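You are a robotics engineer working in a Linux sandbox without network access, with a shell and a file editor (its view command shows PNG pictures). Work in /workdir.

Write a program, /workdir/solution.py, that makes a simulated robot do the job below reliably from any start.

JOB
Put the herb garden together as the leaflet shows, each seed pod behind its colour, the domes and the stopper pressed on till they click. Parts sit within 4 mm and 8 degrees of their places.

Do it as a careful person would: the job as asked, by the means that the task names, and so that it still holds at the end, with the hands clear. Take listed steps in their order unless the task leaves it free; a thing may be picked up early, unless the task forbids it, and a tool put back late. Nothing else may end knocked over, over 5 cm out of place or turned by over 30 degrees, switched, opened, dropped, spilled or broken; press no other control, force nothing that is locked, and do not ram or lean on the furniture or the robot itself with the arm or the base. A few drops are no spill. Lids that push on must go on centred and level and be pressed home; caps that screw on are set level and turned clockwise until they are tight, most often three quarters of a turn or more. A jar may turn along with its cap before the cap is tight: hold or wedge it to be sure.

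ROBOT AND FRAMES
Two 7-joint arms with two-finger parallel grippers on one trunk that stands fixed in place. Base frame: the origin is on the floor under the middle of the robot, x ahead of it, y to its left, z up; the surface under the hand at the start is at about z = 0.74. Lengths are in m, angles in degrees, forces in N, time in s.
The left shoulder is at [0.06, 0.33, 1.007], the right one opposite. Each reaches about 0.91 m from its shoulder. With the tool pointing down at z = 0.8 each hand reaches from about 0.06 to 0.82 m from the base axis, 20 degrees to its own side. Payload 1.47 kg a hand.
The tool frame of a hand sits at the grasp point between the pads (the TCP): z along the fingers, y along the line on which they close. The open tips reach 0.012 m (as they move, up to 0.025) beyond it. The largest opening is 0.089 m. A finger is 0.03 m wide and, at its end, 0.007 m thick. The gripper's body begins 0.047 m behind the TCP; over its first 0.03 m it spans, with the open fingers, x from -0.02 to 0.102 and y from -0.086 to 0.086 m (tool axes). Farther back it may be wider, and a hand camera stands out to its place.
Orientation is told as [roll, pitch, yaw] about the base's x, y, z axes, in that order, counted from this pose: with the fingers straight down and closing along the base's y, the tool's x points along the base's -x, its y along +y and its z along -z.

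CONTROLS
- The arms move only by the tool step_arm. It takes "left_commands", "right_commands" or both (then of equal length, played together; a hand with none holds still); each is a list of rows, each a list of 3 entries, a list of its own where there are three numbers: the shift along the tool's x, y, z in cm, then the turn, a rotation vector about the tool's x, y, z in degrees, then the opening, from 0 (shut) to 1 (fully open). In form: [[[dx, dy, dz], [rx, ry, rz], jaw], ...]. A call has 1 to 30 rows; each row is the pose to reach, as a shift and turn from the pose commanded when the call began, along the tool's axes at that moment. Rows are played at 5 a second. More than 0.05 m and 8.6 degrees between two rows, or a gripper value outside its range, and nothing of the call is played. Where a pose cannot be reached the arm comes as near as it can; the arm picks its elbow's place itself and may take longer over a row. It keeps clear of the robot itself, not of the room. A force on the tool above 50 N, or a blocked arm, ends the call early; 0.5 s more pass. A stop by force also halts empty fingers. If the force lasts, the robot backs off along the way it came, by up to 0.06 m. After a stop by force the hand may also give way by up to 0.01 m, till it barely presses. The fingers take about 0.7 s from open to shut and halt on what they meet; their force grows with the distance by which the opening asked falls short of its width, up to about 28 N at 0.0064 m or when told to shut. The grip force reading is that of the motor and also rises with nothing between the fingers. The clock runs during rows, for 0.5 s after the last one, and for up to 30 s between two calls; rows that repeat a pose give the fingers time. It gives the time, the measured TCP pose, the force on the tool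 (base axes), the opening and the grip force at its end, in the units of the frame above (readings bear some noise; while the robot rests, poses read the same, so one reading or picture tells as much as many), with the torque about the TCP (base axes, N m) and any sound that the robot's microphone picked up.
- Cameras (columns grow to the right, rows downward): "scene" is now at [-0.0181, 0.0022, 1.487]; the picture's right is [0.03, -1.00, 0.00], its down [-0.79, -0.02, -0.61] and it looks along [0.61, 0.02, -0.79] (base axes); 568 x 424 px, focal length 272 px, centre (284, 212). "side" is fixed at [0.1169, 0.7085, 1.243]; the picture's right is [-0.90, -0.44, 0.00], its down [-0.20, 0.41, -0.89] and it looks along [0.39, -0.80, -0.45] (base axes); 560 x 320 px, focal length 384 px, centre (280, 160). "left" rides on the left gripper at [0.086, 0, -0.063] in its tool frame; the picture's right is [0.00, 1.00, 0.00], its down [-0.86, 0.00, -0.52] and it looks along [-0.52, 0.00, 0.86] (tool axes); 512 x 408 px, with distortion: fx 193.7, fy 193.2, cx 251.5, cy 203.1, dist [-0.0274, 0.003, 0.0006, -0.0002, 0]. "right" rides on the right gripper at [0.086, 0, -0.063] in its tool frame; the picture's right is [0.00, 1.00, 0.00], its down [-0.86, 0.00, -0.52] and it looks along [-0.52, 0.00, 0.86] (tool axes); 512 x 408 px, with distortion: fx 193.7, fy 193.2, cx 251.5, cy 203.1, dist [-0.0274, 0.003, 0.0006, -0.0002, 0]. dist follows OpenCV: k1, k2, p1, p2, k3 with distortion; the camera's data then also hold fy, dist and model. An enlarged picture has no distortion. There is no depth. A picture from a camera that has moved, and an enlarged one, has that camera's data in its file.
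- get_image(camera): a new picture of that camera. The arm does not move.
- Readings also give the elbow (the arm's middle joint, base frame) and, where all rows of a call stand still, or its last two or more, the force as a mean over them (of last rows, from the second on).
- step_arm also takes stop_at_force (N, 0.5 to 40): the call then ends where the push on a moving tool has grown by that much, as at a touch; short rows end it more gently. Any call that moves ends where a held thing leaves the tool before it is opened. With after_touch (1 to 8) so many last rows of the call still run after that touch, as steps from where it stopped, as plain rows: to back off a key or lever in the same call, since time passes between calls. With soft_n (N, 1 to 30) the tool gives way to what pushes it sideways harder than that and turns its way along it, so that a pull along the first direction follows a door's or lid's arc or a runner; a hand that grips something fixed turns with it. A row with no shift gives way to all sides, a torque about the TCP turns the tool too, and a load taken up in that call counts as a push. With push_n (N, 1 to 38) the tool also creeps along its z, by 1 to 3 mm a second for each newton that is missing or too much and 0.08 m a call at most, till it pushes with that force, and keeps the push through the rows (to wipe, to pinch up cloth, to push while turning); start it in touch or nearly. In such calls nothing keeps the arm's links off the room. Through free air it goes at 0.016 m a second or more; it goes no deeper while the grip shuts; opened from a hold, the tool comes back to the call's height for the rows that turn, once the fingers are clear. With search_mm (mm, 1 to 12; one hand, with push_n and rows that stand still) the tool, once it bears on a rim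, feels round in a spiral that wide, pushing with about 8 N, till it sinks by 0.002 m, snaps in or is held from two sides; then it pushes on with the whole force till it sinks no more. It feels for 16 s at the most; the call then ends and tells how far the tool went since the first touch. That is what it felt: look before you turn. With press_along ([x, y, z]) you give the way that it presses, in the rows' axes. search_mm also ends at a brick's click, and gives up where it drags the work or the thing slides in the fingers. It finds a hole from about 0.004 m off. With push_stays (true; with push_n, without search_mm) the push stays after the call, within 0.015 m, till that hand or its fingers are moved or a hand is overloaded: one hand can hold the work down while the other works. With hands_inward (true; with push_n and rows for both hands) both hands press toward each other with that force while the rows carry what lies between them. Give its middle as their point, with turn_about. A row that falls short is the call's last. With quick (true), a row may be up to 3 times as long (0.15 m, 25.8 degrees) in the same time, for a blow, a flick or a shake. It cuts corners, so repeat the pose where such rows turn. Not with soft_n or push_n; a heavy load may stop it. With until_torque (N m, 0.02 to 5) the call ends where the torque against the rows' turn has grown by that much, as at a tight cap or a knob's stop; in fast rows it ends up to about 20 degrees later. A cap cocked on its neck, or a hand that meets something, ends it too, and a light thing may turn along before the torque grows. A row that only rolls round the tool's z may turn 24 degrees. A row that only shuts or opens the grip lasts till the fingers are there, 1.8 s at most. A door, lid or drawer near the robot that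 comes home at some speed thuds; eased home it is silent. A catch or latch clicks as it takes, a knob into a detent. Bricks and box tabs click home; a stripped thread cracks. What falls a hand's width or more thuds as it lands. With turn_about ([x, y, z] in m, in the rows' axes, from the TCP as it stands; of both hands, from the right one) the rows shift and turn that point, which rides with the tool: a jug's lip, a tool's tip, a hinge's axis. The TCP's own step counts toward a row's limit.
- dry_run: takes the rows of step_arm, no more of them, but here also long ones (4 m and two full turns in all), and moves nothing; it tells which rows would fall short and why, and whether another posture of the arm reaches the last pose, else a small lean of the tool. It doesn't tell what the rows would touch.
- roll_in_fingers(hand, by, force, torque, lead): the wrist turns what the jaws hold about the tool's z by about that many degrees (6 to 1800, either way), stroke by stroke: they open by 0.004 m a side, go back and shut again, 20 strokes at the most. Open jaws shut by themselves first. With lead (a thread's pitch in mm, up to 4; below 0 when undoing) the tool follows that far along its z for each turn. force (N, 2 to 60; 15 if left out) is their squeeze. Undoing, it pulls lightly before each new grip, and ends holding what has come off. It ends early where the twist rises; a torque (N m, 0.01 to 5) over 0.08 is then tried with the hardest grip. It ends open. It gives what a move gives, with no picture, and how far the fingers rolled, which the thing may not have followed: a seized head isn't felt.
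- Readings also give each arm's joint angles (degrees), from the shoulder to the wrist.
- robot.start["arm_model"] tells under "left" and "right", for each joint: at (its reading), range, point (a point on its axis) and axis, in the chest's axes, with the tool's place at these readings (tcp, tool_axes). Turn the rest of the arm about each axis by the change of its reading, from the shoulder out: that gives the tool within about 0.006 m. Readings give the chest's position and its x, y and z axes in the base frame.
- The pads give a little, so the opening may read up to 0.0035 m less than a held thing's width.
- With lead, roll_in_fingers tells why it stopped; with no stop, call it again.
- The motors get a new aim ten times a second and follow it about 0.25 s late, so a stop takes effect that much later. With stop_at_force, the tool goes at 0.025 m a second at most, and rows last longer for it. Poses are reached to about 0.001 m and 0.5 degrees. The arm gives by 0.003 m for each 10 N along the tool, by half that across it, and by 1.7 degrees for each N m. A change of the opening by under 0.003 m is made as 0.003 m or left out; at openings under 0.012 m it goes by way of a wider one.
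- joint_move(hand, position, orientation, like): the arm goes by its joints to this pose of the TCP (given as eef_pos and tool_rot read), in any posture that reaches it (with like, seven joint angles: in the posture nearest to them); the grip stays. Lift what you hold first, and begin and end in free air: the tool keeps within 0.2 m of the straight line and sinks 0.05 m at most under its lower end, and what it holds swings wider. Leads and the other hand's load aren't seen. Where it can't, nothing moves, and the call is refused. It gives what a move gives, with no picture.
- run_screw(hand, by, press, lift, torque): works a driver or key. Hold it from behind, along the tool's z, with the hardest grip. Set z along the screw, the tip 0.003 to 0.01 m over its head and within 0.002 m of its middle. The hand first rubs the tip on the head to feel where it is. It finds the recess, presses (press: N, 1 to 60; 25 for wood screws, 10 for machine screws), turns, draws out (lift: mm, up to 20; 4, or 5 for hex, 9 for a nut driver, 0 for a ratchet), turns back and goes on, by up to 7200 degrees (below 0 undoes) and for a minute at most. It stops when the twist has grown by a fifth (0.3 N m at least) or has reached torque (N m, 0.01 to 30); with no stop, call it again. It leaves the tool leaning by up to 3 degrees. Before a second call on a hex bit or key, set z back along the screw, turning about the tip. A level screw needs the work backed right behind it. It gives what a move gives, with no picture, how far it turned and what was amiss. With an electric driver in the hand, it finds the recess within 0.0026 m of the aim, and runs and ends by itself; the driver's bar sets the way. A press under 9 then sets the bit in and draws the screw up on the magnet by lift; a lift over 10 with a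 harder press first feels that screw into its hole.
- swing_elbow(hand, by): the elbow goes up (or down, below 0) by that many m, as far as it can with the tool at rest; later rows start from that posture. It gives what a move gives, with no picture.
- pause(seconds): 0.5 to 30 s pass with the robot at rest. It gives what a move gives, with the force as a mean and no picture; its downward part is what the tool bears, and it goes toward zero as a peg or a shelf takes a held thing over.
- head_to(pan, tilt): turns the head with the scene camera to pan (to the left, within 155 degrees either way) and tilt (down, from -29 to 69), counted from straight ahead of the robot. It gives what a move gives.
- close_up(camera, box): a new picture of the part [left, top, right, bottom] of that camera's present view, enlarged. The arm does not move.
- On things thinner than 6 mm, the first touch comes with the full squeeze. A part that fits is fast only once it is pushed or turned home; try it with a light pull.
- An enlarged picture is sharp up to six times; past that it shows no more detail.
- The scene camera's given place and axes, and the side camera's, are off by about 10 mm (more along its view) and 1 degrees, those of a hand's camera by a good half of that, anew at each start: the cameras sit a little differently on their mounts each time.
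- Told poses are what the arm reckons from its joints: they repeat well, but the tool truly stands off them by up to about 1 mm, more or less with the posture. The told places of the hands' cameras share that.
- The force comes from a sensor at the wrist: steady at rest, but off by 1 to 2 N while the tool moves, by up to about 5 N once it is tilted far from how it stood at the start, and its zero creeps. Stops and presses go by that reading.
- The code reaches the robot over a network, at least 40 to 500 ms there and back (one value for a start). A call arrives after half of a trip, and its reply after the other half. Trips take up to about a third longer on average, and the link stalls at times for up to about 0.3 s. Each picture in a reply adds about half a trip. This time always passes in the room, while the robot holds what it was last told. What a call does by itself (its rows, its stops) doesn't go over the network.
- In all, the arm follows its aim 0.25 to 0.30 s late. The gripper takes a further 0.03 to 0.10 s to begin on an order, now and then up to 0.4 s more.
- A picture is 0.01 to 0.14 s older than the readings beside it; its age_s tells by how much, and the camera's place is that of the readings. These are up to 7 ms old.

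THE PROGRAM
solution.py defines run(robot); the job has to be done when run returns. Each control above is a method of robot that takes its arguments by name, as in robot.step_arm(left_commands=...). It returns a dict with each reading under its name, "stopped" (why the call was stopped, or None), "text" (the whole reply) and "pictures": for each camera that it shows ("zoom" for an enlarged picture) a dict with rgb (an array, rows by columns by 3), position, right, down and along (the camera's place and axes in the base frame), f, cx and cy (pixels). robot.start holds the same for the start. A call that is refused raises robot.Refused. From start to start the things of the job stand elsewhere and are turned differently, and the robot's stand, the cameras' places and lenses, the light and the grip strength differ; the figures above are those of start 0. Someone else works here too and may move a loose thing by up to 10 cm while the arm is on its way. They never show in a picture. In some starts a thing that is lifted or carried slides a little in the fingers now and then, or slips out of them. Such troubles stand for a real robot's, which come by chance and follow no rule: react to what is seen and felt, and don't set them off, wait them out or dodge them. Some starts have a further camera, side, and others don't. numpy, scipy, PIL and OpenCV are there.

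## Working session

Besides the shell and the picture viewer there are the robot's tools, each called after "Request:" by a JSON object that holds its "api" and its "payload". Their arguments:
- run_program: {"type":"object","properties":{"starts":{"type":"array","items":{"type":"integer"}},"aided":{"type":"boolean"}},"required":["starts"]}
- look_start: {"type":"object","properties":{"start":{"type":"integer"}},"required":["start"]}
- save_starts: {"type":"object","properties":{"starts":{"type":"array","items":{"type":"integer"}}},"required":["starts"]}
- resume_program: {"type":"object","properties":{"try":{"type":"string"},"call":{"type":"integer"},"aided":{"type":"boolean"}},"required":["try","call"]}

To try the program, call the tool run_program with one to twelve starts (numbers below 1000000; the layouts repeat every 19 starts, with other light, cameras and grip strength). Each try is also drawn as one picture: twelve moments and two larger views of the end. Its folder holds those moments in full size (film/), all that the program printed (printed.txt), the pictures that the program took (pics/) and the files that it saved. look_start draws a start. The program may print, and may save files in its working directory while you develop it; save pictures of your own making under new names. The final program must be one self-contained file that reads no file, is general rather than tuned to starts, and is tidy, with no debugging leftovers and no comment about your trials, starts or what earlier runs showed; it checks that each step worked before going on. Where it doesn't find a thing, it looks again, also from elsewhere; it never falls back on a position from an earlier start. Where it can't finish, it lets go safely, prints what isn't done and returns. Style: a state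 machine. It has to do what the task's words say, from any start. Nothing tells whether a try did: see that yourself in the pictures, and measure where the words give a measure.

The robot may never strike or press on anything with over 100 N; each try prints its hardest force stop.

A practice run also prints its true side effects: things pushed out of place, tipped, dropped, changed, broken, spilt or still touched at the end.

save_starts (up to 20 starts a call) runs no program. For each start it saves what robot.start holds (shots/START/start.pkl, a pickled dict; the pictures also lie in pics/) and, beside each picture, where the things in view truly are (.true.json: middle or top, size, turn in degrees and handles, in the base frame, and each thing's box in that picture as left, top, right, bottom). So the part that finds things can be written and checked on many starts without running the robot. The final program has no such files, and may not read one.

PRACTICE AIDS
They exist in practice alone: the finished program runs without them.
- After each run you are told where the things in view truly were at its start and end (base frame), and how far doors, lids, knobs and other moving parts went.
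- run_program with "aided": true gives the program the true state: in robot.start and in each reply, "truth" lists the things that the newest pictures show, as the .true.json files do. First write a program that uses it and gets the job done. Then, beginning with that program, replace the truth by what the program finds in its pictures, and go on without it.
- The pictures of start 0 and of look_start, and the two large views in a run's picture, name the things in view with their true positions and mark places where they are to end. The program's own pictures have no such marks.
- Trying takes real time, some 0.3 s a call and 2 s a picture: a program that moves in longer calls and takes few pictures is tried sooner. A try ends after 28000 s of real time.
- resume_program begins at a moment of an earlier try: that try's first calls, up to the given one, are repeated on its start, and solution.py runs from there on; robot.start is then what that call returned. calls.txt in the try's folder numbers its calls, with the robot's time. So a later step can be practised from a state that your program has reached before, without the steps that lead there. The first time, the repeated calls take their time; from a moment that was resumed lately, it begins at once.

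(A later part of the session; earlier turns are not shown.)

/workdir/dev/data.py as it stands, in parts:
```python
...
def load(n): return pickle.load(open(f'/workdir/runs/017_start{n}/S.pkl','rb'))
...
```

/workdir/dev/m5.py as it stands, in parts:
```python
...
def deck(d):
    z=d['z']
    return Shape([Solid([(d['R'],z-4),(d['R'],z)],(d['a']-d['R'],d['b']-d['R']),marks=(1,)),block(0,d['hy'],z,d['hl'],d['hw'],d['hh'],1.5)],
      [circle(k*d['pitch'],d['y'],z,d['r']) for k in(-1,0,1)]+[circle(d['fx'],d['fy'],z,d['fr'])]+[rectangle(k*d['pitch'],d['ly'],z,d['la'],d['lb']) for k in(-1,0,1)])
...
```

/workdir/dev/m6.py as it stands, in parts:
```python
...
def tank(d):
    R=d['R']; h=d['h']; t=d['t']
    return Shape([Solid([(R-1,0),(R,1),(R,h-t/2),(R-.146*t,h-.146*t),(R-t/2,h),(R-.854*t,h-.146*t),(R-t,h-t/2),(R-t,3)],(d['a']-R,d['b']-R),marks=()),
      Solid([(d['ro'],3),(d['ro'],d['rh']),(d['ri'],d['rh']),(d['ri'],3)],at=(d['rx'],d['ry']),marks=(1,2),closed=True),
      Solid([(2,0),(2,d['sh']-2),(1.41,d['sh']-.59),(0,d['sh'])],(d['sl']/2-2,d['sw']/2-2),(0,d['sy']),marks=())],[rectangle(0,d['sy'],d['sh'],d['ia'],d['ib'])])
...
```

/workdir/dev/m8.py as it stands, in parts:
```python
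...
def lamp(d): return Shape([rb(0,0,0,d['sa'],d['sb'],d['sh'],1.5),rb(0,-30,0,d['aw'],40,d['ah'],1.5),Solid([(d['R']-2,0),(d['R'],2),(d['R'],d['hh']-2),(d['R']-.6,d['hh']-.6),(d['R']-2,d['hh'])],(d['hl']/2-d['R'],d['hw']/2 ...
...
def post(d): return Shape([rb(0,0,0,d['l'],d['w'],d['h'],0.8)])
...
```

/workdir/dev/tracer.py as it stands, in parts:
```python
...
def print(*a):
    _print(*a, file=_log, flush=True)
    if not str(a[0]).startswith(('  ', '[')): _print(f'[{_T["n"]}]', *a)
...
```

```bash
cd /workdir/dev; cat > judge.py <<'E'
"""judge.py FILE: rows 'start tank(x y yaw) filter(x y z) deck(x y z yaw) baskets*3(x y z) basil chive thyme post(x y z yaw) lamp(x y z yaw) domes*3 stopper' in mm"""
import sys,numpy as np
for line in open(sys.argv[1]):
    if not line.strip(): continue
    parts=[np.array(p.split(),float) for p in line.split(';')]
    n=int(parts[0][0]); tank,filt,deck,b1,basil,b2,chive,b3,thyme,post,lamp,d1,d2,d3,stop=parts[1:]
    a=np.radians(tank[3]); R=np.array([[np.cos(a),-np.sin(a)],[np.sin(a),np.cos(a)]]); o=tank[:2]-R@[0,14]
    loc=lambda p:np.append(R.T@(p[:2]-o),p[2])
    holes=[(-75,-10),(0,-10),(75,-10)]
    e={'filter':loc(filt)-(-37.5,22.5,773),'deck':loc(deck)-(0,0,817.5),'post':loc(post)-(0,73,865),'lamp':loc(lamp)-(0,73-45.5,948),'stopper':loc(stop)-(112,31,817)}
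    for k,p,h in zip(('basil','chive','thyme'),(basil,chive,thyme),holes): e[k]=loc(p)-(*h,814)
    for k,ps,z in (('basket',(b1,b2,b3),804),('dome',(d1,d2,d3),834)):
        for i,(p,h) in enumerate(zip(sorted(map(loc,ps),key=lambda p:p[0]),holes)): e[k+str(i)]=p-(*h,z)
    w=max(e,key=lambda k:np.linalg.norm(e[k])); yaw=[(p[3]-tank[3]+m/2)%m-m/2 for p,m in ((deck,360),(post,180),(lamp,360))]
    print(n,'worst',w,e[w].round(1),'%.1f mm'%np.linalg.norm(e[w]),'lamp',e['lamp'].round(1),'yaws',yaw)
E
cat > /tmp/j41.txt <<'E'
110;607 -17 775 17;569 -20 773;610 -31 818 17;541 -63 804;541 -63 814;686 -19 804;612 -40 814;613 -40 804;686 -18 814;590 39 865 -163;605 -5 948 17;686 -19 834;541 -63 834;613 -40 834;708 32 817
116;534 103 775 166;570 85 774;537 116 818 166;466 143 804;611 107 814;539 125 804;538 125 814;611 107 804;466 143 814;520 46 865 166;531 91 948 166;466 143 834;539 125 834;611 107 834;421 113 817
117;519 96 775 177;556 85 773;520 109 818 177;520 120 804;595 115 814;446 123 804;520 119 814;595 114 804;445 123 814;515 38 865 177;518 84 948 177;446 123 834;520 120 834;595 114 834;406 85 817
118;560 82 775 -2;524 92 773;559 69 818 -2;484 61 804;483 60 814;559 59 804;559 59 814;634 56 804;634 55 814;562 141 865 178;561 95 948 -2;634 56 834;559 59 834;484 61 834;672 96 817
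119;543 29 775 -36;518 57 773;535 17 818 -36;588 -35 804;468 54 814;468 54 804;527 8 814;528 9 804;588 -35 814;577 76 865 144;550 39 948 -36;528 9 834;588 -35 834;468 54 834;643 -24 817
120;553 -107 775 -11;519 -92 773;550 -121 818 -11;621 -146 804;474 -115 814;474 -115 804;548 -131 814;548 -131 804;620 -146 814;565 -50 865 -11;557 -96 948 -11;621 -146 834;548 -131 834;474 -115 834;666 -112 817
121;602 17 775 177;640 6 773;602 29 818 177;602 39 804;677 35 814;527 43 804;601 38 814;677 35 804;526 43 814;599 -42 865 177;601 4 948 177;602 39 834;527 43 834;677 35 834;489 4 817
122;563 -4 775 172;600 -18 774;564 9 818 172;491 29 804;638 8 814;639 9 804;566 18 814;566 18 804;491 29 814;555 -62 865 172;561 -16 948 172;639 9 834;566 18 834;491 29 834;449 -7 817
E
python3 judge.py /tmp/j41.txt; cd ../runs; for d in 041_*; do echo $d snaps $(grep -c "heard snap" $d/log.txt) other: $(grep "heard" $d/log.txt | grep -v "heard snap" | tr '\n' ' '); grep "mount" $d/log.txt | sed -n '5p;10p' | cut -c1-120; done; ls 041_start122/film
```

```text
110 worst lamp [ 1.6 -1.4  0. ] 2.1 mm lamp [ 1.6 -1.4  0. ] yaws [np.float64(0.0), np.float64(0.0), np.float64(0.0)]
116 worst chive [1.4 1.7 0. ] 2.2 mm lamp [ 0.  -1.1  0. ] yaws [np.float64(0.0), np.float64(0.0), np.float64(0.0)]
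117 worst basket0 [0. 2. 0.] 2.0 mm lamp [ 0.4 -1.5  0. ] yaws [np.float64(0.0), np.float64(0.0), np.float64(0.0)]
118 worst basil [-1.2 -0.7  0. ] 1.4 mm lamp [ 0.5 -0.5  0. ] yaws [np.float64(0.0), np.float64(0.0), np.float64(0.0)]
119 worst chive [-0.6 -2.4  0. ] 2.5 mm lamp [-0.2 -1.3  0. ] yaws [np.float64(0.0), np.float64(0.0), np.float64(0.0)]
120 worst lamp [ 1.8 -1.9  0. ] 2.7 mm lamp [ 1.8 -1.9  0. ] yaws [np.float64(0.0), np.float64(0.0), np.float64(0.0)]
121 worst chive [2.1 3.1 0. ] 3.7 mm lamp [ 0.3 -0.5  0. ] yaws [np.float64(0.0), np.float64(0.0), np.float64(0.0)]
122 worst basil [2.4 1.7 0. ] 2.9 mm lamp [ 0.3 -1.3  0. ] yaws [np.float64(0.0), np.float64(0.0), np.float64(0.0)]
041_start110 snaps 4 other:
    mount [  4.48  10.51 -17.05] [ 0.01  0.24 -0.36] [0.89 0.89 0.88 0.93 0.92 0.92 0.9 ]
    mount [ 4.87  6.48 19.05] [-0.14 -0.21  0.04] [0.78 0.72 0.94 0.92 0.93 0.93 0.94]
041_start116 snaps 4 other:
    mount [ 4.55  6.51 -3.36] [-0.47 -0.19  0.33] [0.88 0.88 0.86 0.92 0.89 0.91 0.86]
    mount [ 0.05 -4.08  4.98] [-0.88  0.58 -0.46] [0.75 0.86 0.92 0.94 0.92 0.89 0.93]
041_start117 snaps 4 other:
    mount [ 2.78 -0.64 -9.4 ] [0.32 0.13 0.21] [0.85 0.87 0.86 0.89 0.87 0.88 0.86]
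    mount [ 3.64 -6.89 -8.63] [-0.41 -0.33  0.56] [0.76 0.91 0.93 0.94 0.93 0.94 0.93]
041_start118 snaps 4 other:
    mount [-0.86 -3.54 -0.58] [ 0.18  0.19 -0.75] [0.87 0.9  0.89 0.91 0.9  0.89 0.88]
    mount [-0.28 -5.47 -4.84] [-0.06 -0.48 -0.15] [0.78 0.82 0.92 0.92 0.93 0.91 0.89]
041_start119 snaps 4 other:
    mount [-2.62  5.11 -2.62] [-0.18 -0.26  0.45] [0.87 0.9  0.89 0.92 0.91 0.9  0.88]
    mount [-0.89 -0.94  1.36] [ 0.08 -0.14  0.48] [0.8  0.78 0.93 0.87 0.94 0.9  0.9 ]
041_start120 snaps 4 other:
    mount [ 9.66  4.46 10.41] [-0.35 -0.61  0.29] [0.88 0.86 0.86 0.91 0.91 0.91 0.88]
    mount [ 2.66 -2.34  1.53] [-0.48  0.09  0.19] [0.92 0.63 0.95 0.93 0.93 0.85 0.9 ]
041_start121 snaps 4 other:
    mount [ 1.51 -5.14  9.6 ] [-0.37 -0.01 -0.09] [0.83 0.86 0.84 0.87 0.86 0.86 0.84]
    mount [-0.62 -1.16 -3.51] [0.38 0.43 0.19] [0.75 0.76 0.94 0.92 0.95 0.93 0.94]
041_start122 snaps 4 other:
    mount [-4.11  0.4   8.99] [ 0.68  0.51 -0.01] [0.88 0.87 0.88 0.92 0.92 0.91 0.89]
    mount [ 3.88  2.41 -2.65] [-0.23  0.1  -0.35] [0.92 0.64 0.96 0.94 0.94 0.95 0.89]
00_0s.png
01_28s.png
02_57s.png
03_95s.png
04_148s.png
05_188s.png
06_235s.png
07_298s.png
08_370s.png
09_514s.png
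10_634s.png
11_779s.png
```

View /workdir/runs/041_start122/film.png

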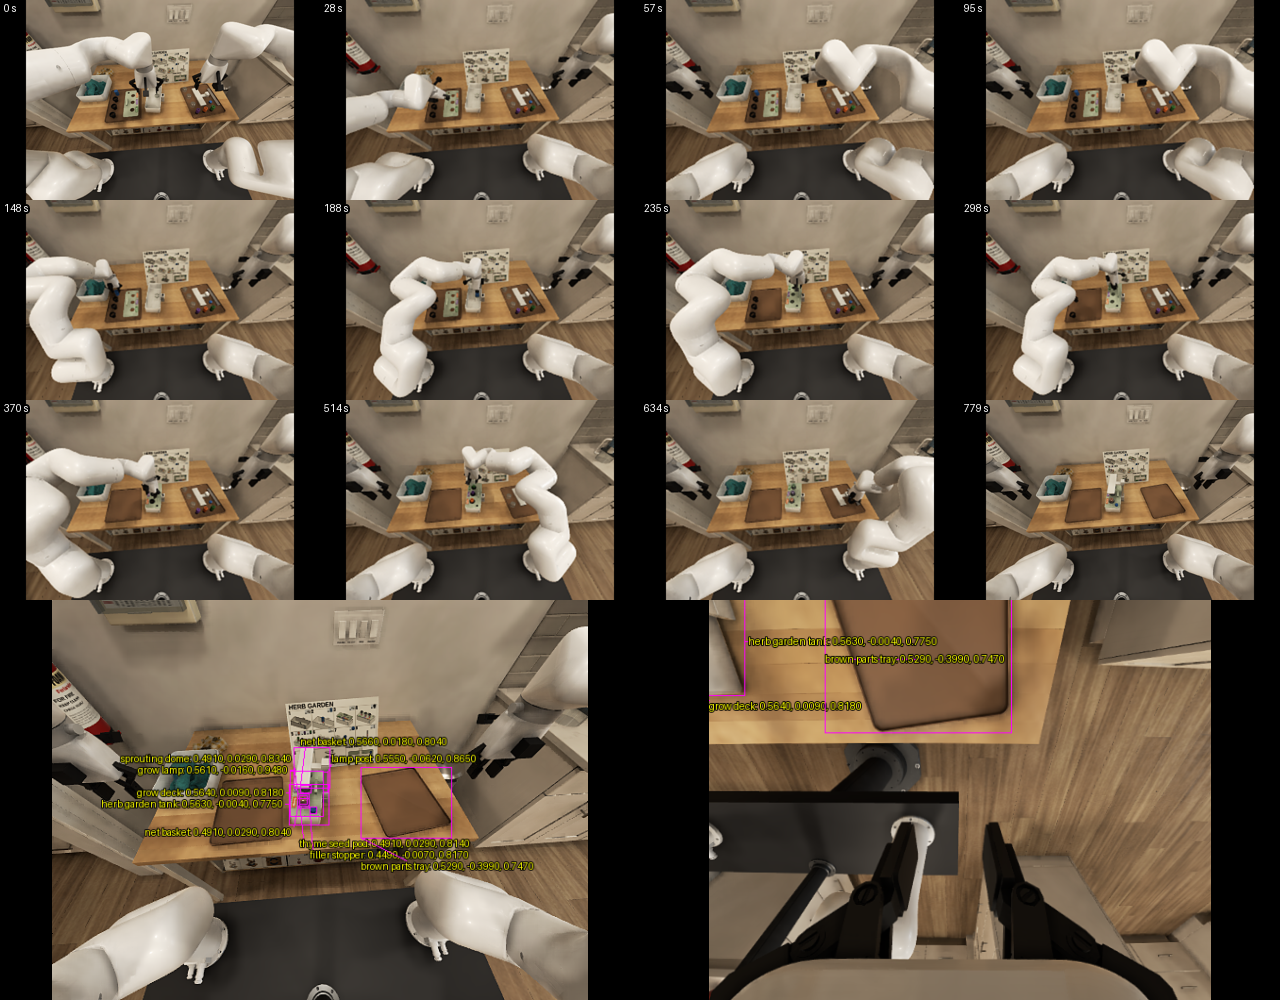

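```bash
cd /workdir/dev; cat >> judge.py <<'E'
    if len(sys.argv)>2: print('   ',*[f'{k}{e[k][:2].round(1)}' for k in ('filter','deck','post','stopper','basket1','chive','dome1')])
E
python3 judge.py /tmp/j41.txt all | grep -v worst; python3 - <<'E'
import json,glob
for f in sorted(glob.glob('/workdir/shots/0/**/*.true.json',recursive=True))[:4]:
    d=json.load(open(f)); d=d if isinstance(d,list) else d.get('things',d)
    for t in d:
        if 'tank' in t['name'] or 'deck' in t['name']: print(t)
E
```

```text
    filter[ 0.3 -0.3] deck[-1.2 -0.3] post[ 0.1 -0.5] stopper[-1.1  0.3] basket1[-1.   0.3] chive[-1.9  0.5] dome1[-1.   0.3]
    filter[-1.8  0.3] deck[0.2 0.7] post[-0.2 -0.3] stopper[0.1 0.6] basket1[0.5 1.4] chive[1.4 1.7] dome1[0.5 1.4]
    filter[-0.   0.5] deck[-0.3  1. ] post[ 1.  -0.9] stopper[ 0.3 -0.1] basket1[ 0.3 -0. ] chive[0.2 1. ] dome1[ 0.3 -0. ]
    filter[1.2 0.2] deck[-0.5  1. ] post[-0.1  0. ] stopper[-0.6  0.9] basket1[-0.2  1. ] chive[-0.2  1. ] dome1[-0.2  1. ]
    filter[ 0.8 -0.5] deck[ 0.6 -0.4] post[-0.1 -1. ] stopper[ 0.1 -1.1] basket1[-0.4 -1. ] chive[-0.6 -2.4] dome1[-0.4 -1. ]
    filter[ 1.3 -0.3] deck[-0.3 -0.3] post[ 0.9 -0.8] stopper[-0.1 -0.3] basket1[-0.3 -0.5] chive[-0.3 -0.5] dome1[-0.3 -0.5]
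    filter[-1.   0.5] deck[0.6 2. ] post[-0.1  0.1] stopper[0.2 1.9] basket1[1.2 2. ] chive[2.1 3.1] dome1[1.2 2. ]
    filter[-1.1  0.2] deck[0.8 1. ] post[-0.1 -0.5] stopper[0.5 1.8] basket1[0.1 1.8] chive[0.1 1.8] dome1[0.1 1.8]
{'name': 'herb garden tank', 'centre': [0.582, -0.07, 0.775], 'size': [0.27, 0.147, 0.07], 'yaw': -90.0, 'tilt': 0, 'foot_top_z': [0.74, 0.81], 'box': [115, 194, 248, 261]}
{'name': 'grow deck', 'centre': [0.519, 0.191, 0.76], 'size': [0.27, 0.118, 0.032], 'yaw': 3.0, 'tilt': 0, 'foot_top_z': [0.744, 0.776], 'box': [276, 138, 339, 245]}
{'name': 'herb garden tank', 'centre': [0.582, -0.07, 0.775], 'size': [0.27, 0.147, 0.07], 'yaw': -90.0, 'tilt': 0, 'foot_top_z': [0.74, 0.81], 'box': [314, 156, 515, 247]}
{'name': 'grow deck', 'centre': [0.519, 0.191, 0.76], 'size': [0.27, 0.118, 0.032], 'yaw': 3.0, 'tilt': 0, 'foot_top_z': [0.744, 0.776], 'box': [478, 148, 519, 227]}
{'name': 'herb garden tank', 'centre': [0.582, -0.07, 0.775], 'size': [0.27, 0.147, 0.07], 'yaw': -90.0, 'tilt': 0, 'foot_top_z': [0.74, 0.81], 'box': [266, 175, 352, 221]}
{'name': 'grow deck', 'centre': [0.519, 0.191, 0.76], 'size': [0.27, 0.118, 0.032], 'yaw': 3.0, 'tilt': 0, 'foot_top_z': [0.744, 0.776], 'box': [206, 185, 248, 253]}
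{'name': 'herb garden tank', 'centre': [0.582, -0.07, 0.775], 'size': [0.27, 0.147, 0.07], 'yaw': -90.0, 'tilt': 0, 'foot_top_z': [0.74, 0.81], 'box': [207, 129, 295, 200]}
{'name': 'grow deck', 'centre': [0.519, 0.191, 0.76], 'size': [0.27, 0.118, 0.032], 'yaw': 3.0, 'tilt': 0, 'foot_top_z': [0.744, 0.776], 'box': [145, 199, 283, 262]}
```

```bash
cd /workdir/dev; cat > e35.py <<'E'
import pickle,glob,numpy as np
np.set_printoptions(precision=1,suppress=True,linewidth=200)
rows=[]
for d in sorted(glob.glob('/workdir/runs/03[4-8]_*')):
    try: t=pickle.load(open(d+'/trace.pkl','rb'))
    except Exception: continue
    out=[]
    for n,v in sorted(t['views'].items()):
        tr={}
        for x in v['truth']: tr.setdefault(x['name'],[]).append(x)
        if 'herb garden tank' in tr and 'grow deck' in tr and abs(tr['grow deck'][0]['centre'][2]-0.818)<0.0011:
            T=tr['herb garden tank'][0]; a=np.radians(T['yaw']); R=np.array([[np.cos(a),-np.sin(a)],[np.sin(a),np.cos(a)]])
            out.append(R.T@(np.array(tr['grow deck'][0]['centre'][:2])-T['centre'][:2])*1000+(0,14.5)); yaw=T['yaw']
    if len(out)>20:
        out=np.array(out); rows.append(np.r_[out[:10].mean(0),out[-22:].mean(0)]); print(d[-12:],yaw,'first',out[:10].mean(0),'last',out[-22:].mean(0))
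rows=np.array(rows); print(rows.mean(0),rows.std(0))
E
python3 e35.py
```

```text
s/034_start2 166.0 first [0.2 1.2] last [-0.7  0.9]
s/034_start3 178.0 first [0.4 1.5] last [0.5 1.5]
s/034_start4 -2.0 first [-0.3  1.5] last [-1.5  0.8]
s/034_start5 -37.0 first [-0.1  1.7] last [-1.2  1.1]
/035_start38 -89.0 first [-0.   1.5] last [0.7 1. ]
/035_start44 -11.0 first [-0.1  1.2] last [-0.   0.6]
/035_start45 177.0 first [-0.5  1.5] last [0.4 1.1]
/035_start47 -14.0 first [0.5 1.2] last [-0.7  0.9]
/035_start48 9.0 first [0.7 1.2] last [-0.7  1.1]
/035_start50 10.0 first [-0.1  1.3] last [-0.3  0.3]
/035_start54 -175.0 first [-0.5  1.5] last [0.5 1.4]
/035_start56 0.0 first [0.2 1.4] last [-0.7  1.1]
/036_start39 22.0 first [0.1 1.5] last [0.2 0.8]
/036_start46 173.0 first [0.4 2.5] last [0.4 0.8]
/036_start49 141.0 first [1.1 1.5] last [-0.1  0.3]
/036_start51 34.0 first [-1.1  0.7] last [ 0.1 -0. ]
/036_start52 -162.0 first [0.1 1.9] last [0.8 1.4]
/036_start53 17.0 first [0.  0.9] last [-0.8  0.4]
/036_start57 -90.0 first [-0.   1.5] last [-0.   0.5]
/036_start67 10.0 first [-0.9  1.5] last [-0.2  1.3]
/037_start55 3.0 first [-0.5  1.5] last [0.5 0.5]
/037_start59 166.0 first [0.1 2.1] last [0.1 0.9]
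/037_start60 178.0 first [-0.5  1.5] last [-0.   1.8]
/037_start61 -2.0 first [-0.2  0.5] last [-0.5  0.5]
/037_start62 -36.0 first [0.3 1. ] last [-0.3  0.7]
/037_start63 -11.0 first [0.7 1.4] last [-0.9  1.2]
/037_start64 178.0 first [0.5 1.5] last [0.2 1.5]
/037_start66 -14.0 first [-0.4  0.9] last [-0.2  0.8]
/038_start74 3.0 first [0.5 1.5] last [-0.7  1.2]
/038_start78 165.0 first [-1.   1.9] last [-0.3  1. ]
/038_start81 -38.0 first [-0.1  1.7] last [0.3 0.8]
/038_start83 178.0 first [-0.5  1.5] last [1.5 1.5]
/038_start85 -16.0 first [-0.2  0.8] last [-1.2  0.6]
[-0.   1.4 -0.2  0.9] [0.5 0.4 0.6 0.4]
```

```bash
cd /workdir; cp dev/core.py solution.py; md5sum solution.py
```

```text
182fa0811b3a9b2e18618bfe5f0d7709  solution.py
```

Request:
{"api": "run_program", "payload": {"starts": [123,124,125,126,127,128,129,130]}}

```text
start 123: the program ran to its end; ended at 691 s after 445 calls; force stops 0; side effects: none; picture: runs/042_start123/film.png
truly, at the start (base frame, m): herb garden tank middle [0.549, 0.069, 0.775], turned -16.0 degrees; filter cartridge middle [0.702, 0.443, 0.77], turned -90.0 degrees; grow deck middle [0.589, 0.311, 0.76], turned 0.0 degrees; net basket middle [0.475, 0.445, 0.766], turned -90.0 degrees; basil seed pod middle [0.467, -0.292, 0.772], turned -89.0 degrees; net basket middle [0.551, 0.444, 0.766], turned -90.0 degrees; chive seed pod middle [0.464, -0.167, 0.772], turned -89.0 degrees; net basket middle [0.627, 0.444, 0.766], turned -90.0 degrees; thyme seed pod middle [0.465, -0.229, 0.772], turned -89.0 degrees; lamp post middle [0.59, -0.372, 0.752], turned -89.0 degrees; grow lamp middle [0.618, -0.28, 0.761], turned -179.0 degrees; sprouting dome middle [0.708, -0.16, 0.761], turned -89.0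 degrees; sprouting dome middle [0.631, -0.161, 0.761], turned -89.0 degrees; sprouting dome middle [0.558, -0.163, 0.761], turned -72.0 degrees; filler stopper middle [0.537, -0.319, 0.755], turned -89.0 degrees; brown parts tray middle [0.588, -0.26, 0.747], turned -89.0 degrees
truly, at the end (base frame, m): herb garden tank middle [0.559, 0.073, 0.775], turned -14.0 degrees; filter cartridge middle [0.525, 0.09, 0.773], turned -104.0 degrees; grow deck middle [0.555, 0.059, 0.818], turned -14.0 degrees; net basket middle [0.48, 0.067, 0.804], turned -105.0 degrees; basil seed pod middle [0.481, 0.067, 0.814], turned -30.0 degrees; net basket middle [0.553, 0.05, 0.804], turned -179.0 degrees; chive seed pod middle [0.552, 0.05, 0.814], turned -90.0 degrees; net basket middle [0.626, 0.031, 0.804], turned -119.0 degrees; thyme seed pod middle [0.626, 0.032, 0.814], turned -58.0 degrees; lamp post middle [0.573, 0.13, 0.865], turned 166.0 degrees; grow lamp middle [0.562, 0.085, 0.948], turned -14.0 degrees; sprouting dome middle [0.626, 0.031, 0.834], turned -73.0 degrees; sprouting dome middle [0.553, 0.05, 0.834], turned -73.0 degrees; sprouting dome middle [0.48, 0.067, 0.834], turned -42.0 degrees; filler stopper middle [0.671, 0.062, 0.817], turned 16.0 degrees; brown parts tray middle [0.589, 0.366, 0.747], turned -90.0 degrees
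The herb garden is put together.

start 124: the program ran to its end; ended at 702 s after 450 calls; force stops 0; side effects: none; picture: runs/042_start124/film.png
truly, at the start (base frame, m): herb garden tank middle [0.524, -0.078, 0.775], turned 10.0 degrees; filter cartridge middle [0.642, 0.295, 0.77], turned -93.0 degrees; grow deck middle [0.523, 0.168, 0.76], turned -3.0 degrees; net basket middle [0.415, 0.307, 0.766], turned -93.0 degrees; basil seed pod middle [0.398, -0.417, 0.772], turned -89.0 degrees; net basket middle [0.491, 0.303, 0.766], turned -93.0 degrees; chive seed pod middle [0.395, -0.292, 0.772], turned -89.0 degrees; net basket middle [0.567, 0.299, 0.766], turned -93.0 degrees; thyme seed pod middle [0.396, -0.354, 0.772], turned -89.0 degrees; lamp post middle [0.522, -0.497, 0.752], turned -89.0 degrees; grow lamp middle [0.55, -0.405, 0.761], turned -179.0 degrees; sprouting dome middle [0.655, -0.301, 0.761], turned -3.0 degrees; sprouting dome middle [0.562, -0.286, 0.761], turned -89.0 degrees; sprouting dome middle [0.472, -0.288, 0.761], turned -89.0 degrees; filler stopper middle [0.468, -0.444, 0.755], turned -89.0 degrees; brown parts tray middle [0.526, 0.223, 0.747], turned -93.0 degrees
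truly, at the end (base frame, m): herb garden tank middle [0.53, -0.076, 0.775], turned 10.0 degrees; filter cartridge middle [0.492, -0.075, 0.773], turned -129.0 degrees; grow deck middle [0.531, -0.09, 0.818], turned 10.0 degrees; net basket middle [0.606, -0.087, 0.804], turned 142.0 degrees; basil seed pod middle [0.458, -0.112, 0.814], turned -48.0 degrees; net basket middle [0.533, -0.099, 0.804], turned -144.0 degrees; chive seed pod middle [0.533, -0.1, 0.814], turned -94.0 degrees; net basket middle [0.459, -0.112, 0.804], turned -159.0 degrees; thyme seed pod middle [0.607, -0.087, 0.814], turned -63.0 degrees; lamp post middle [0.52, -0.018, 0.865], turned 10.0 degrees; grow lamp middle [0.528, -0.064, 0.948], turned 10.0 degrees; sprouting dome middle [0.606, -0.087, 0.834], turned 22.0 degrees; sprouting dome middle [0.459, -0.112, 0.834], turned -64.0 degrees; sprouting dome middle [0.533, -0.099, 0.834], turned -64.0 degrees; filler stopper middle [0.636, -0.04, 0.817], turned -94.0 degrees; brown parts tray middle [0.519, -0.385, 0.747], turned -89.0 degrees
filter: the fingers met something on their way down
The herb garden is put together.

start 125: the program ran to its end; ended at 669 s after 420 calls; force stops 0; side effects: none; picture: runs/042_start125/film.png
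truly, at the start (base frame, m): herb garden tank middle [0.508, 0.042, 0.775], turned 142.0 degrees; filter cartridge middle [0.619, 0.428, 0.77], turned -88.0 degrees; grow deck middle [0.511, 0.292, 0.76], turned 2.0 degrees; net basket middle [0.392, 0.421, 0.766], turned -88.0 degrees; basil seed pod middle [0.406, -0.306, 0.772], turned -90.0 degrees; net basket middle [0.468, 0.424, 0.766], turned -88.0 degrees; chive seed pod middle [0.405, -0.181, 0.772], turned -90.0 degrees; net basket middle [0.544, 0.426, 0.766], turned -88.0 degrees; thyme seed pod middle [0.405, -0.243, 0.772], turned -90.0 degrees; lamp post middle [0.528, -0.388, 0.752], turned -90.0 degrees; grow lamp middle [0.558, -0.296, 0.761], turned -180.0 degrees; sprouting dome middle [0.649, -0.177, 0.761], turned -90.0 degrees; sprouting dome middle [0.572, -0.177, 0.761], turned -90.0 degrees; sprouting dome middle [0.463, -0.181, 0.761], turned -24.0 degrees; filler stopper middle [0.476, -0.334, 0.755], turned -90.0 degrees; brown parts tray middle [0.528, -0.276, 0.747], turned -90.0 degrees
truly, at the end (base frame, m): herb garden tank middle [0.515, 0.044, 0.775], turned 142.0 degrees; filter cartridge middle [0.539, 0.013, 0.773], turned -38.0 degrees; grow deck middle [0.523, 0.054, 0.818], turned 142.0 degrees; net basket middle [0.47, 0.108, 0.804], turned -129.0 degrees; basil seed pod middle [0.588, 0.016, 0.814], turned -38.0 degrees; net basket middle [0.588, 0.015, 0.804], turned -131.0 degrees; chive seed pod middle [0.529, 0.062, 0.814], turned -98.0 degrees; net basket middle [0.529, 0.062, 0.804], turned -126.0 degrees; thyme seed pod middle [0.47, 0.108, 0.814], turned -53.0 degrees; lamp post middle [0.478, -0.002, 0.865], turned 142.0 degrees; grow lamp middle [0.507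, 0.034, 0.948], turned 142.0 degrees; sprouting dome middle [0.47, 0.108, 0.834], turned -53.0 degrees; sprouting dome middle [0.529, 0.062, 0.834], turned -67.0 degrees; sprouting dome middle [0.588, 0.015, 0.834], turned -18.0 degrees; filler stopper middle [0.416, 0.099, 0.817], turned -8.0 degrees; brown parts tray middle [0.51, 0.347, 0.747], turned -88.0 degrees
The herb garden is put together.

start 126: the program ran to its end; ended at 702 s after 450 calls; force stops 0; side effects: none; picture: runs/042_start126/film.png
truly, at the start (base frame, m): herb garden tank middle [0.522, 0.006, 0.775], turned 9.0 degrees; filter cartridge middle [0.634, 0.384, 0.77], turned -87.0 degrees; grow deck middle [0.528, 0.246, 0.76], turned 3.0 degrees; net basket middle [0.407, 0.373, 0.766], turned -87.0 degrees; basil seed pod middle [0.384, -0.291, 0.772], turned -90.0 degrees; net basket middle [0.483, 0.377, 0.766], turned -87.0 degrees; chive seed pod middle [0.384, -0.166, 0.772], turned -90.0 degrees; net basket middle [0.559, 0.38, 0.766], turned -87.0 degrees; thyme seed pod middle [0.384, -0.228, 0.772], turned -90.0 degrees; lamp post middle [0.506, -0.373, 0.752], turned -90.0 degrees; grow lamp middle [0.536, -0.282, 0.761], turned 180.0 degrees; sprouting dome middle [0.628, -0.164, 0.761], turned -90.0 degrees; sprouting dome middle [0.551, -0.163, 0.761], turned -90.0 degrees; sprouting dome middle [0.461, -0.163, 0.761], turned -90.0 degrees; filler stopper middle [0.454, -0.319, 0.755], turned -90.0 degrees; brown parts tray middle [0.526, 0.301, 0.747], turned -87.0 degrees
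truly, at the end (base frame, m): herb garden tank middle [0.53, 0.01, 0.775], turned 9.0 degrees; filter cartridge middle [0.493, 0.012, 0.774], turned -154.0 degrees; grow deck middle [0.532, -0.003, 0.818], turned 9.0 degrees; net basket middle [0.606, -0.002, 0.804], turned -125.0 degrees; basil seed pod middle [0.459, -0.026, 0.814], turned -67.0 degrees; net basket middle [0.459, -0.026, 0.804], turned -171.0 degrees; chive seed pod middle [0.534, -0.013, 0.814], turned -68.0 degrees; net basket middle [0.534, -0.013, 0.804], turned -127.0 degrees; thyme seed pod middle [0.607, -0.002, 0.814], turned -51.0 degrees; lamp post middle [0.521, 0.068, 0.865], turned -171.0 degrees; grow lamp middle [0.529, 0.022, 0.948], turned 9.0 degrees; sprouting dome middle [0.459, -0.026, 0.834], turned -66.0 degrees; sprouting dome middle [0.534, -0.013, 0.834], turned -82.0 degrees; sprouting dome middle [0.606, -0.002, 0.834], turned -66.0 degrees; filler stopper middle [0.638, 0.045, 0.817], turned -112.0 degrees; brown parts tray middle [0.526, 0.301, 0.747], turned -87.0 degrees
thyme dome: no hand can take the part to its place
The herb garden is put together.

start 127: the program ran to its end; ended at 812 s after 504 calls; force stops 0; side effects: none; picture: runs/042_start127/film.png
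truly, at the start (base frame, m): herb garden tank middle [0.523, -0.053, 0.775], turned 35.0 degrees; filter cartridge middle [0.648, 0.331, 0.77], turned -89.0 degrees; grow deck middle [0.537, 0.197, 0.76], turned 1.0 degrees; net basket middle [0.421, 0.329, 0.766], turned -89.0 degrees; basil seed pod middle [0.401, -0.403, 0.772], turned -88.0 degrees; net basket middle [0.497, 0.329, 0.766], turned -89.0 degrees; chive seed pod middle [0.396, -0.278, 0.772], turned -88.0 degrees; net basket middle [0.573, 0.33, 0.766], turned -89.0 degrees; thyme seed pod middle [0.398, -0.34, 0.772], turned -88.0 degrees; lamp post middle [0.526, -0.48, 0.752], turned -88.0 degrees; grow lamp middle [0.552, -0.388, 0.761], turned -178.0 degrees; sprouting dome middle [0.64, -0.265, 0.761], turned -88.0 degrees; sprouting dome middle [0.563, -0.268, 0.761], turned -88.0 degrees; sprouting dome middle [0.473, -0.272, 0.761], turned -88.0 degrees; filler stopper middle [0.472, -0.428, 0.755], turned -88.0 degrees; brown parts tray middle [0.521, -0.368, 0.747], turned -88.0 degrees
truly, at the end (base frame, m): herb garden tank middle [0.53, -0.05, 0.775], turned 35.0 degrees; filter cartridge middle [0.495, -0.065, 0.773], turned -145.0 degrees; grow deck middle [0.537, -0.061, 0.818], turned 35.0 degrees; net basket middle [0.603, -0.028, 0.804], turned -130.0 degrees; basil seed pod middle [0.48, -0.113, 0.814], turned -54.0 degrees; net basket middle [0.542, -0.07, 0.804], turned -130.0 degrees; chive seed pod middle [0.541, -0.07, 0.814], turned -68.0 degrees; net basket middle [0.48, -0.113, 0.804], turned -146.0 degrees; thyme seed pod middle [0.603, -0.028, 0.814], turned -53.0 degrees; lamp post middle [0.496, -0.001, 0.865], turned -145.0 degrees; grow lamp middle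 [0.523, -0.04, 0.949], turned 35.0 degrees; sprouting dome middle [0.603, -0.028, 0.834], turned -68.0 degrees; sprouting dome middle [0.542, -0.07, 0.834], turned -68.0 degrees; sprouting dome middle [0.48, -0.113, 0.834], turned -68.0 degrees; filler stopper middle [0.611, 0.028, 0.817], turned -83.0 degrees; brown parts tray middle [0.521, -0.368, 0.747], turned -88.0 degrees
post: the part is not between the fingers
post: the part is not between the fingers
post: no hand can take the part to its place
The herb garden is put together.

start 128: the program ran to its end; ended at 670 s after 431 calls; force stops 0; side effects: none; picture: runs/042_start128/film.png
truly, at the start (base frame, m): herb garden tank middle [0.665, 0.029, 0.775], turned -162.0 degrees; filter cartridge middle [0.735, 0.431, 0.77], turned -87.0 degrees; grow deck middle [0.63, 0.292, 0.76], turned 3.0 degrees; net basket middle [0.508, 0.418, 0.766], turned -87.0 degrees; basil seed pod middle [0.491, -0.283, 0.772], turned -94.0 degrees; net basket middle [0.584, 0.423, 0.766], turned -87.0 degrees; chive seed pod middle [0.499, -0.158, 0.772], turned -94.0 degrees; net basket middle [0.66, 0.427, 0.766], turned -87.0 degrees; thyme seed pod middle [0.495, -0.22, 0.772], turned -94.0 degrees; lamp post middle [0.607, -0.373, 0.752], turned -94.0 degrees; grow lamp middle [0.643, -0.284, 0.761], turned 176.0 degrees; sprouting dome middle [0.743, -0.172, 0.761], turned -94.0 degrees; sprouting dome middle [0.666, -0.166, 0.761], turned -94.0 degrees; sprouting dome middle [0.576, -0.16, 0.761], turned -94.0 degrees; filler stopper middle [0.559, -0.315, 0.755], turned -94.0 degrees; brown parts tray middle [0.627, 0.347, 0.747], turned -87.0 degrees
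truly, at the end (base frame, m): herb garden tank middle [0.672, 0.027, 0.775], turned -162.0 degrees; filter cartridge middle [0.711, 0.03, 0.773], turned -158.0 degrees; grow deck middle [0.668, 0.039, 0.818], turned -162.0 degrees; net basket middle [0.664, 0.047, 0.804], turned -128.0 degrees; basil seed pod middle [0.735, 0.071, 0.814], turned -60.0 degrees; net basket middle [0.735, 0.071, 0.804], turned -115.0 degrees; chive seed pod middle [0.664, 0.047, 0.814], turned -76.0 degrees; net basket middle [0.593, 0.025, 0.804], turned -97.0 degrees; thyme seed pod middle [0.593, 0.025, 0.814], turned -75.0 degrees; lamp post middle [0.691, -0.029, 0.865], turned -162.0 degrees; grow lamp middle [0.677, 0.015, 0.948], turned -162.0 degrees; sprouting dome middle [0.664, 0.047, 0.834], turned -76.0 degrees; sprouting dome middle [0.593, 0.025, 0.834], turned -75.0 degrees; sprouting dome middle [0.735, 0.071, 0.834], turned -74.0 degrees; filler stopper middle [0.571, -0.025, 0.817], turned -91.0 degrees
lamp: there is no clear way for the right hand
lamp: there is no clear way for the right hand
The herb garden is put together.

start 129: the program ran to its end; ended at 682 s after 432 calls; force stops 0; side effects: none; picture: runs/042_start129/film.png
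truly, at the start (base frame, m): herb garden tank middle [0.602, -0.02, 0.775], turned 17.0 degrees; filter cartridge middle [0.682, 0.427, 0.77], turned -86.0 degrees; grow deck middle [0.579, 0.287, 0.76], turned 4.0 degrees; net basket middle [0.456, 0.413, 0.766], turned -86.0 degrees; basil seed pod middle [0.47, -0.329, 0.772], turned -88.0 degrees; net basket middle [0.532, 0.418, 0.766], turned -86.0 degrees; chive seed pod middle [0.466, -0.204, 0.772], turned -88.0 degrees; net basket middle [0.608, 0.422, 0.766], turned -86.0 degrees; thyme seed pod middle [0.468, -0.266, 0.772], turned -88.0 degrees; lamp post middle [0.595, -0.407, 0.752], turned -88.0 degrees; grow lamp middle [0.622, -0.315, 0.761], turned -178.0 degrees; sprouting dome middle [0.728, -0.21, 0.761], turned 76.0 degrees; sprouting dome middle [0.614, -0.191, 0.761], turned -115.0 degrees; sprouting dome middle [0.528, -0.218, 0.761], turned 78.0 degrees; filler stopper middle [0.541, -0.355, 0.755], turned -88.0 degrees; brown parts tray middle [0.576, 0.342, 0.747], turned -86.0 degrees
truly, at the end (base frame, m): herb garden tank middle [0.606, -0.017, 0.775], turned 17.0 degrees; filter cartridge middle [0.568, -0.02, 0.773], turned -159.0 degrees; grow deck middle [0.609, -0.029, 0.818], turned 17.0 degrees; net basket middle [0.54, -0.061, 0.804], turned -160.0 degrees; basil seed pod middle [0.539, -0.061, 0.814], turned -70.0 degrees; net basket middle [0.611, -0.039, 0.804], turned -146.0 degrees; chive seed pod middle [0.61, -0.038, 0.814], turned -71.0 degrees; net basket middle [0.683, -0.016, 0.804], turned -131.0 degrees; thyme seed pod middle [0.682, -0.016, 0.814], turned -70.0 degrees; lamp post middle [0.588, 0.039, 0.865], turned -163.0 degrees; grow lamp middle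 [0.602, -0.005, 0.948], turned 17.0 degrees; sprouting dome middle [0.683, -0.016, 0.834], turned 79.0 degrees; sprouting dome middle [0.611, -0.039, 0.834], turned -98.0 degrees; sprouting dome middle [0.54, -0.061, 0.834], turned 105.0 degrees; filler stopper middle [0.706, 0.034, 0.817], turned -90.0 degrees; brown parts tray middle [0.576, 0.342, 0.747], turned -86.0 degrees
The herb garden is put together.

start 130: the program ran to its end; ended at 658 s after 416 calls; force stops 0; side effects: none; picture: runs/042_start130/film.png
truly, at the start (base frame, m): herb garden tank middle [0.531, 0.058, 0.775], turned -174.0 degrees; filter cartridge middle [0.635, 0.401, 0.77], turned -88.0 degrees; grow deck middle [0.529, 0.264, 0.76], turned 2.0 degrees; net basket middle [0.409, 0.393, 0.766], turned -88.0 degrees; basil seed pod middle [0.385, -0.299, 0.772], turned -92.0 degrees; net basket middle [0.485, 0.396, 0.766], turned -88.0 degrees; chive seed pod middle [0.389, -0.174, 0.772], turned -92.0 degrees; net basket middle [0.561, 0.398, 0.766], turned -88.0 degrees; thyme seed pod middle [0.387, -0.236, 0.772], turned -92.0 degrees; lamp post middle [0.504, -0.386, 0.752], turned -92.0 degrees; grow lamp middle [0.537, -0.295, 0.761], turned 178.0 degrees; sprouting dome middle [0.633, -0.18, 0.761], turned -92.0 degrees; sprouting dome middle [0.556, -0.177, 0.761], turned -92.0 degrees; sprouting dome middle [0.466, -0.174, 0.761], turned -92.0 degrees; filler stopper middle [0.454, -0.33, 0.755], turned -92.0 degrees; brown parts tray middle [0.507, -0.274, 0.747], turned -92.0 degrees
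truly, at the end (base frame, m): herb garden tank middle [0.538, 0.056, 0.775], turned -175.0 degrees; filter cartridge middle [0.576, 0.05, 0.773], turned -128.0 degrees; grow deck middle [0.537, 0.069, 0.818], turned -175.0 degrees; net basket middle [0.461, 0.072, 0.804], turned -130.0 degrees; basil seed pod middle [0.61, 0.085, 0.814], turned -100.0 degrees; net basket middle [0.611, 0.085, 0.804], turned -175.0 degrees; chive seed pod middle [0.536, 0.079, 0.814], turned -70.0 degrees; net basket middle [0.535, 0.078, 0.804], turned -130.0 degrees; thyme seed pod middle [0.461, 0.071, 0.814], turned -57.0 degrees; lamp post middle [0.544, -0.003, 0.865], turned -175.0 degrees; grow lamp middle [0.539, 0.043, 0.948], turned -175.0 degrees; sprouting dome middle [0.535, 0.078, 0.834], turned -54.0 degrees; sprouting dome middle [0.461, 0.072, 0.834], turned -71.0 degrees; sprouting dome middle [0.611, 0.085, 0.834], turned -72.0 degrees; filler stopper middle [0.428, 0.027, 0.817], turned -102.0 degrees; brown parts tray middle [0.526, 0.319, 0.747], turned -88.0 degrees
The herb garden is put together.
```

```bash
cd /workdir/dev; sed -i 's/R@\[0,14\]/R@[0,13.7]/' judge.py; sed -i 's/yaw=\[(p\[3\]-tank\[3\]+m\/2)%m-m\/2/yaw=[float((p[3]-tank[3]+m\/2)%m-m\/2)/' judge.py
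cat > /tmp/j42.txt <<'E'
123;559 73 775 -14;525 90 773;555 59 818 -14;480 67 804;481 67 814;553 50 804;552 50 814;626 31 804;626 32 814;573 130 865 166;562 85 948 -14;626 31 834;553 50 834;480 67 834;671 62 817
124;530 -76 775 10;492 -75 773;531 -90 818 10;606 -87 804;458 -112 814;533 -99 804;533 -100 814;459 -112 804;607 -87 814;520 -18 865 10;528 -64 948 10;606 -87 834;459 -112 834;533 -99 834;636 -40 817
125;515 44 775 142;539 13 773;523 54 818 142;470 108 804;588 16 814;588 15 804;529 62 814;529 62 804;470 108 814;478 -2 865 142;507 34 948 142;470 108 834;529 62 834;588 15 834;416 99 817
126;530 10 775 9;493 12 774;532 -3 818 9;606 -2 804;459 -26 814;459 -26 804;534 -13 814;534 -13 804;607 -2 814;521 68 865 -171;529 22 948 9;459 -26 834;534 -13 834;606 -2 834;638 45 817
127;530 -50 775 35;495 -65 773;537 -61 818 35;603 -28 804;480 -113 814;542 -70 804;541 -70 814;480 -113 804;603 -28 814;496 -1 865 -145;523 -40 949 35;603 -28 834;542 -70 834;480 -113 834;611 28 817
128;672 27 775 -162;711 30 773;668 39 818 -162;664 47 804;735 71 814;735 71 804;664 47 814;593 25 804;593 25 814;691 -29 865 -162;677 15 948 -162;664 47 834;593 25 834;735 71 834;571 -25 817
129;606 -17 775 17;568 -20 773;609 -29 818 17;540 -61 804;539 -61 814;611 -39 804;610 -38 814;683 -16 804;682 -16 814;588 39 865 -163;602 -5 948 17;683 -16 834;611 -39 834;540 -61 834;706 34 817
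130;538 56 775 -175;576 50 773;537 69 818 -175;461 72 804;610 85 814;611 85 804;536 79 814;535 78 804;461 71 814;544 -3 865 -175;539 43 948 -175;535 78 834;461 72 834;611 85 834;428 27 817
E
python3 judge.py /tmp/j42.txt; cd ../runs; ls 042_start127 042_start127/pics | head -30; wc -l 042_start127/calls.txt; grep -n "" 042_start127/calls.txt | sed -n '365,470p' | awk '{printf "%s %s %s | ", $1,$2,$4}'
```

```text
123 worst lamp [ 0.  -1.4  0. ] 1.4 mm lamp [ 0.  -1.4  0. ] yaws [0.0, 0.0, 0.0]
124 worst basil [-2.2  0.7  0. ] 2.3 mm lamp [ 0.1 -1.6  0. ] yaws [0.0, 0.0, 0.0]
125 worst basket0 [-0.4  1.6  0. ] 1.7 mm lamp [ 0.1 -1.   0. ] yaws [0.0, 0.0, 0.0]
126 worst lamp [ 0.9 -1.8  0. ] 2.0 mm lamp [ 0.9 -1.8  0. ] yaws [0.0, 0.0, 0.0]
127 worst chive [-2.5  1.   0. ] 2.7 mm lamp [ 0.  -1.6  1. ] yaws [0.0, 0.0, 0.0]
128 worst chive [1.4 2.2 0. ] 2.6 mm lamp [-1.  -0.8  0. ] yaws [0.0, 0.0, 0.0]
129 worst chive [-2.3  2.4  0. ] 3.4 mm lamp [-0.3 -1.2  0. ] yaws [0.0, 0.0, 0.0]
130 worst thyme [0.4 2.  0. ] 2.1 mm lamp [ 0.1 -0.8  0. ] yaws [0.0, 0.0, 0.0]
042_start127:
calls.txt
film
film.png
pics
printed.txt
solution.py

042_start127/pics:
000_left.json
000_left.png
000_right.json
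000_right.png
000_scene.json
000_scene.png
000_side.json
000_side.png
006_zoom.json
006_zoom.png
010_zoom.json
010_zoom.png
014_zoom.json
014_zoom.png
018_zoom.json
018_zoom.png
021_zoom.json
021_zoom.png
025_zoom.json
025_zoom.png
028_zoom.json
504 042_start127/calls.txt
365:365 556.0 step_arm | 366:366 557.4 step_arm | 367:367 559.0 step_arm | 368:368 559.0 close_up | 369:369 561.1 step_arm | 370:370 563.9 joint_move | 371:371 565.9 step_arm | 372:372 565.9 close_up | 373:373 567.5 step_arm | 374:374 569.8 step_arm | 375:375 569.8 close_up | 376:376 571.2 step_arm | 377:377 572.8 step_arm | 378:378 575.0 joint_move | 379:379 576.6 step_arm | 380:380 576.6 close_up | 381:381 579.6 joint_move | 382:382 580.9 step_arm | 383:383 580.9 close_up | 384:384 583.4 joint_move | 385:385 584.6 step_arm | 386:386 586.2 joint_move | 387:387 587.6 step_arm | 388:388 587.7 close_up | 389:389 589.9 joint_move | 390:390 591.1 step_arm | 391:391 591.1 close_up | 392:392 597.7 joint_move | 393:393 598.9 step_arm | 394:394 601.5 joint_move | 395:395 603.1 step_arm | 396:396 603.2 close_up | 397:397 604.6 step_arm | 398:398 606.8 step_arm | 399:399 606.9 close_up | 400:400 608.3 step_arm | 401:401 610.7 step_arm | 402:402 614.7 joint_move | 403:403 615.9 step_arm | 404:404 616.0 close_up | 405:405 618.3 joint_move | 406:406 619.5 step_arm | 407:407 619.6 close_up | 408:408 621.7 joint_move | 409:409 622.9 step_arm | 410:410 623.0 close_up | 411:411 624.8 joint_move | 412:412 626.0 step_arm | 413:413 626.1 close_up | 414:414 628.8 joint_move | 415:415 630.0 step_arm | 416:416 630.0 close_up | 417:417 661.0 step_arm | 418:418 662.7 step_arm | 419:419 666.5 joint_move | 420:420 668.1 step_arm | 421:421 668.1 close_up | 422:422 670.5 joint_move | 423:423 671.7 step_arm | 424:424 671.8 close_up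 | 425:425 674.0 joint_move | 426:426 676.0 step_arm | 427:427 676.1 close_up | 428:428 678.5 joint_move | 429:429 679.7 step_arm | 430:430 679.7 close_up | 431:431 681.6 joint_move | 432:432 682.8 step_arm | 433:433 684.4 joint_move | 434:434 685.6 step_arm | 435:435 685.6 close_up | 436:436 688.0 joint_move | 437:437 689.2 step_arm | 438:438 689.3 close_up | 439:439 691.5 joint_move | 440:440 693.5 step_arm | 441:441 693.6 close_up | 442:442 695.9 joint_move | 443:443 697.1 step_arm | 444:444 697.2 close_up | 445:445 717.8 joint_move | 446:446 719.0 step_arm | 447:447 723.5 joint_move | 448:448 725.1 step_arm | 449:449 725.1 close_up | 450:450 726.7 step_arm | 451:451 728.9 step_arm | 452:452 729.0 close_up | 453:453 730.8 step_arm | 454:454 732.4 step_arm | 455:455 733.4 step_arm | 456:456 735.1 step_arm | 457:457 741.6 joint_move | 458:458 744.6 joint_move | 459:459 746.8 step_arm | 460:460 746.8 close_up | 461:461 748.3 step_arm | 462:462 750.3 step_arm | 463:463 751.1 step_arm | 464:464 752.5 step_arm | 465:465 752.6 close_up | 466:466 753.7 step_arm | 467:467 755.1 step_arm | 468:468 755.1 close_up | 469:469 756.7 step_arm | 470:470 760.0 step_arm | 
```

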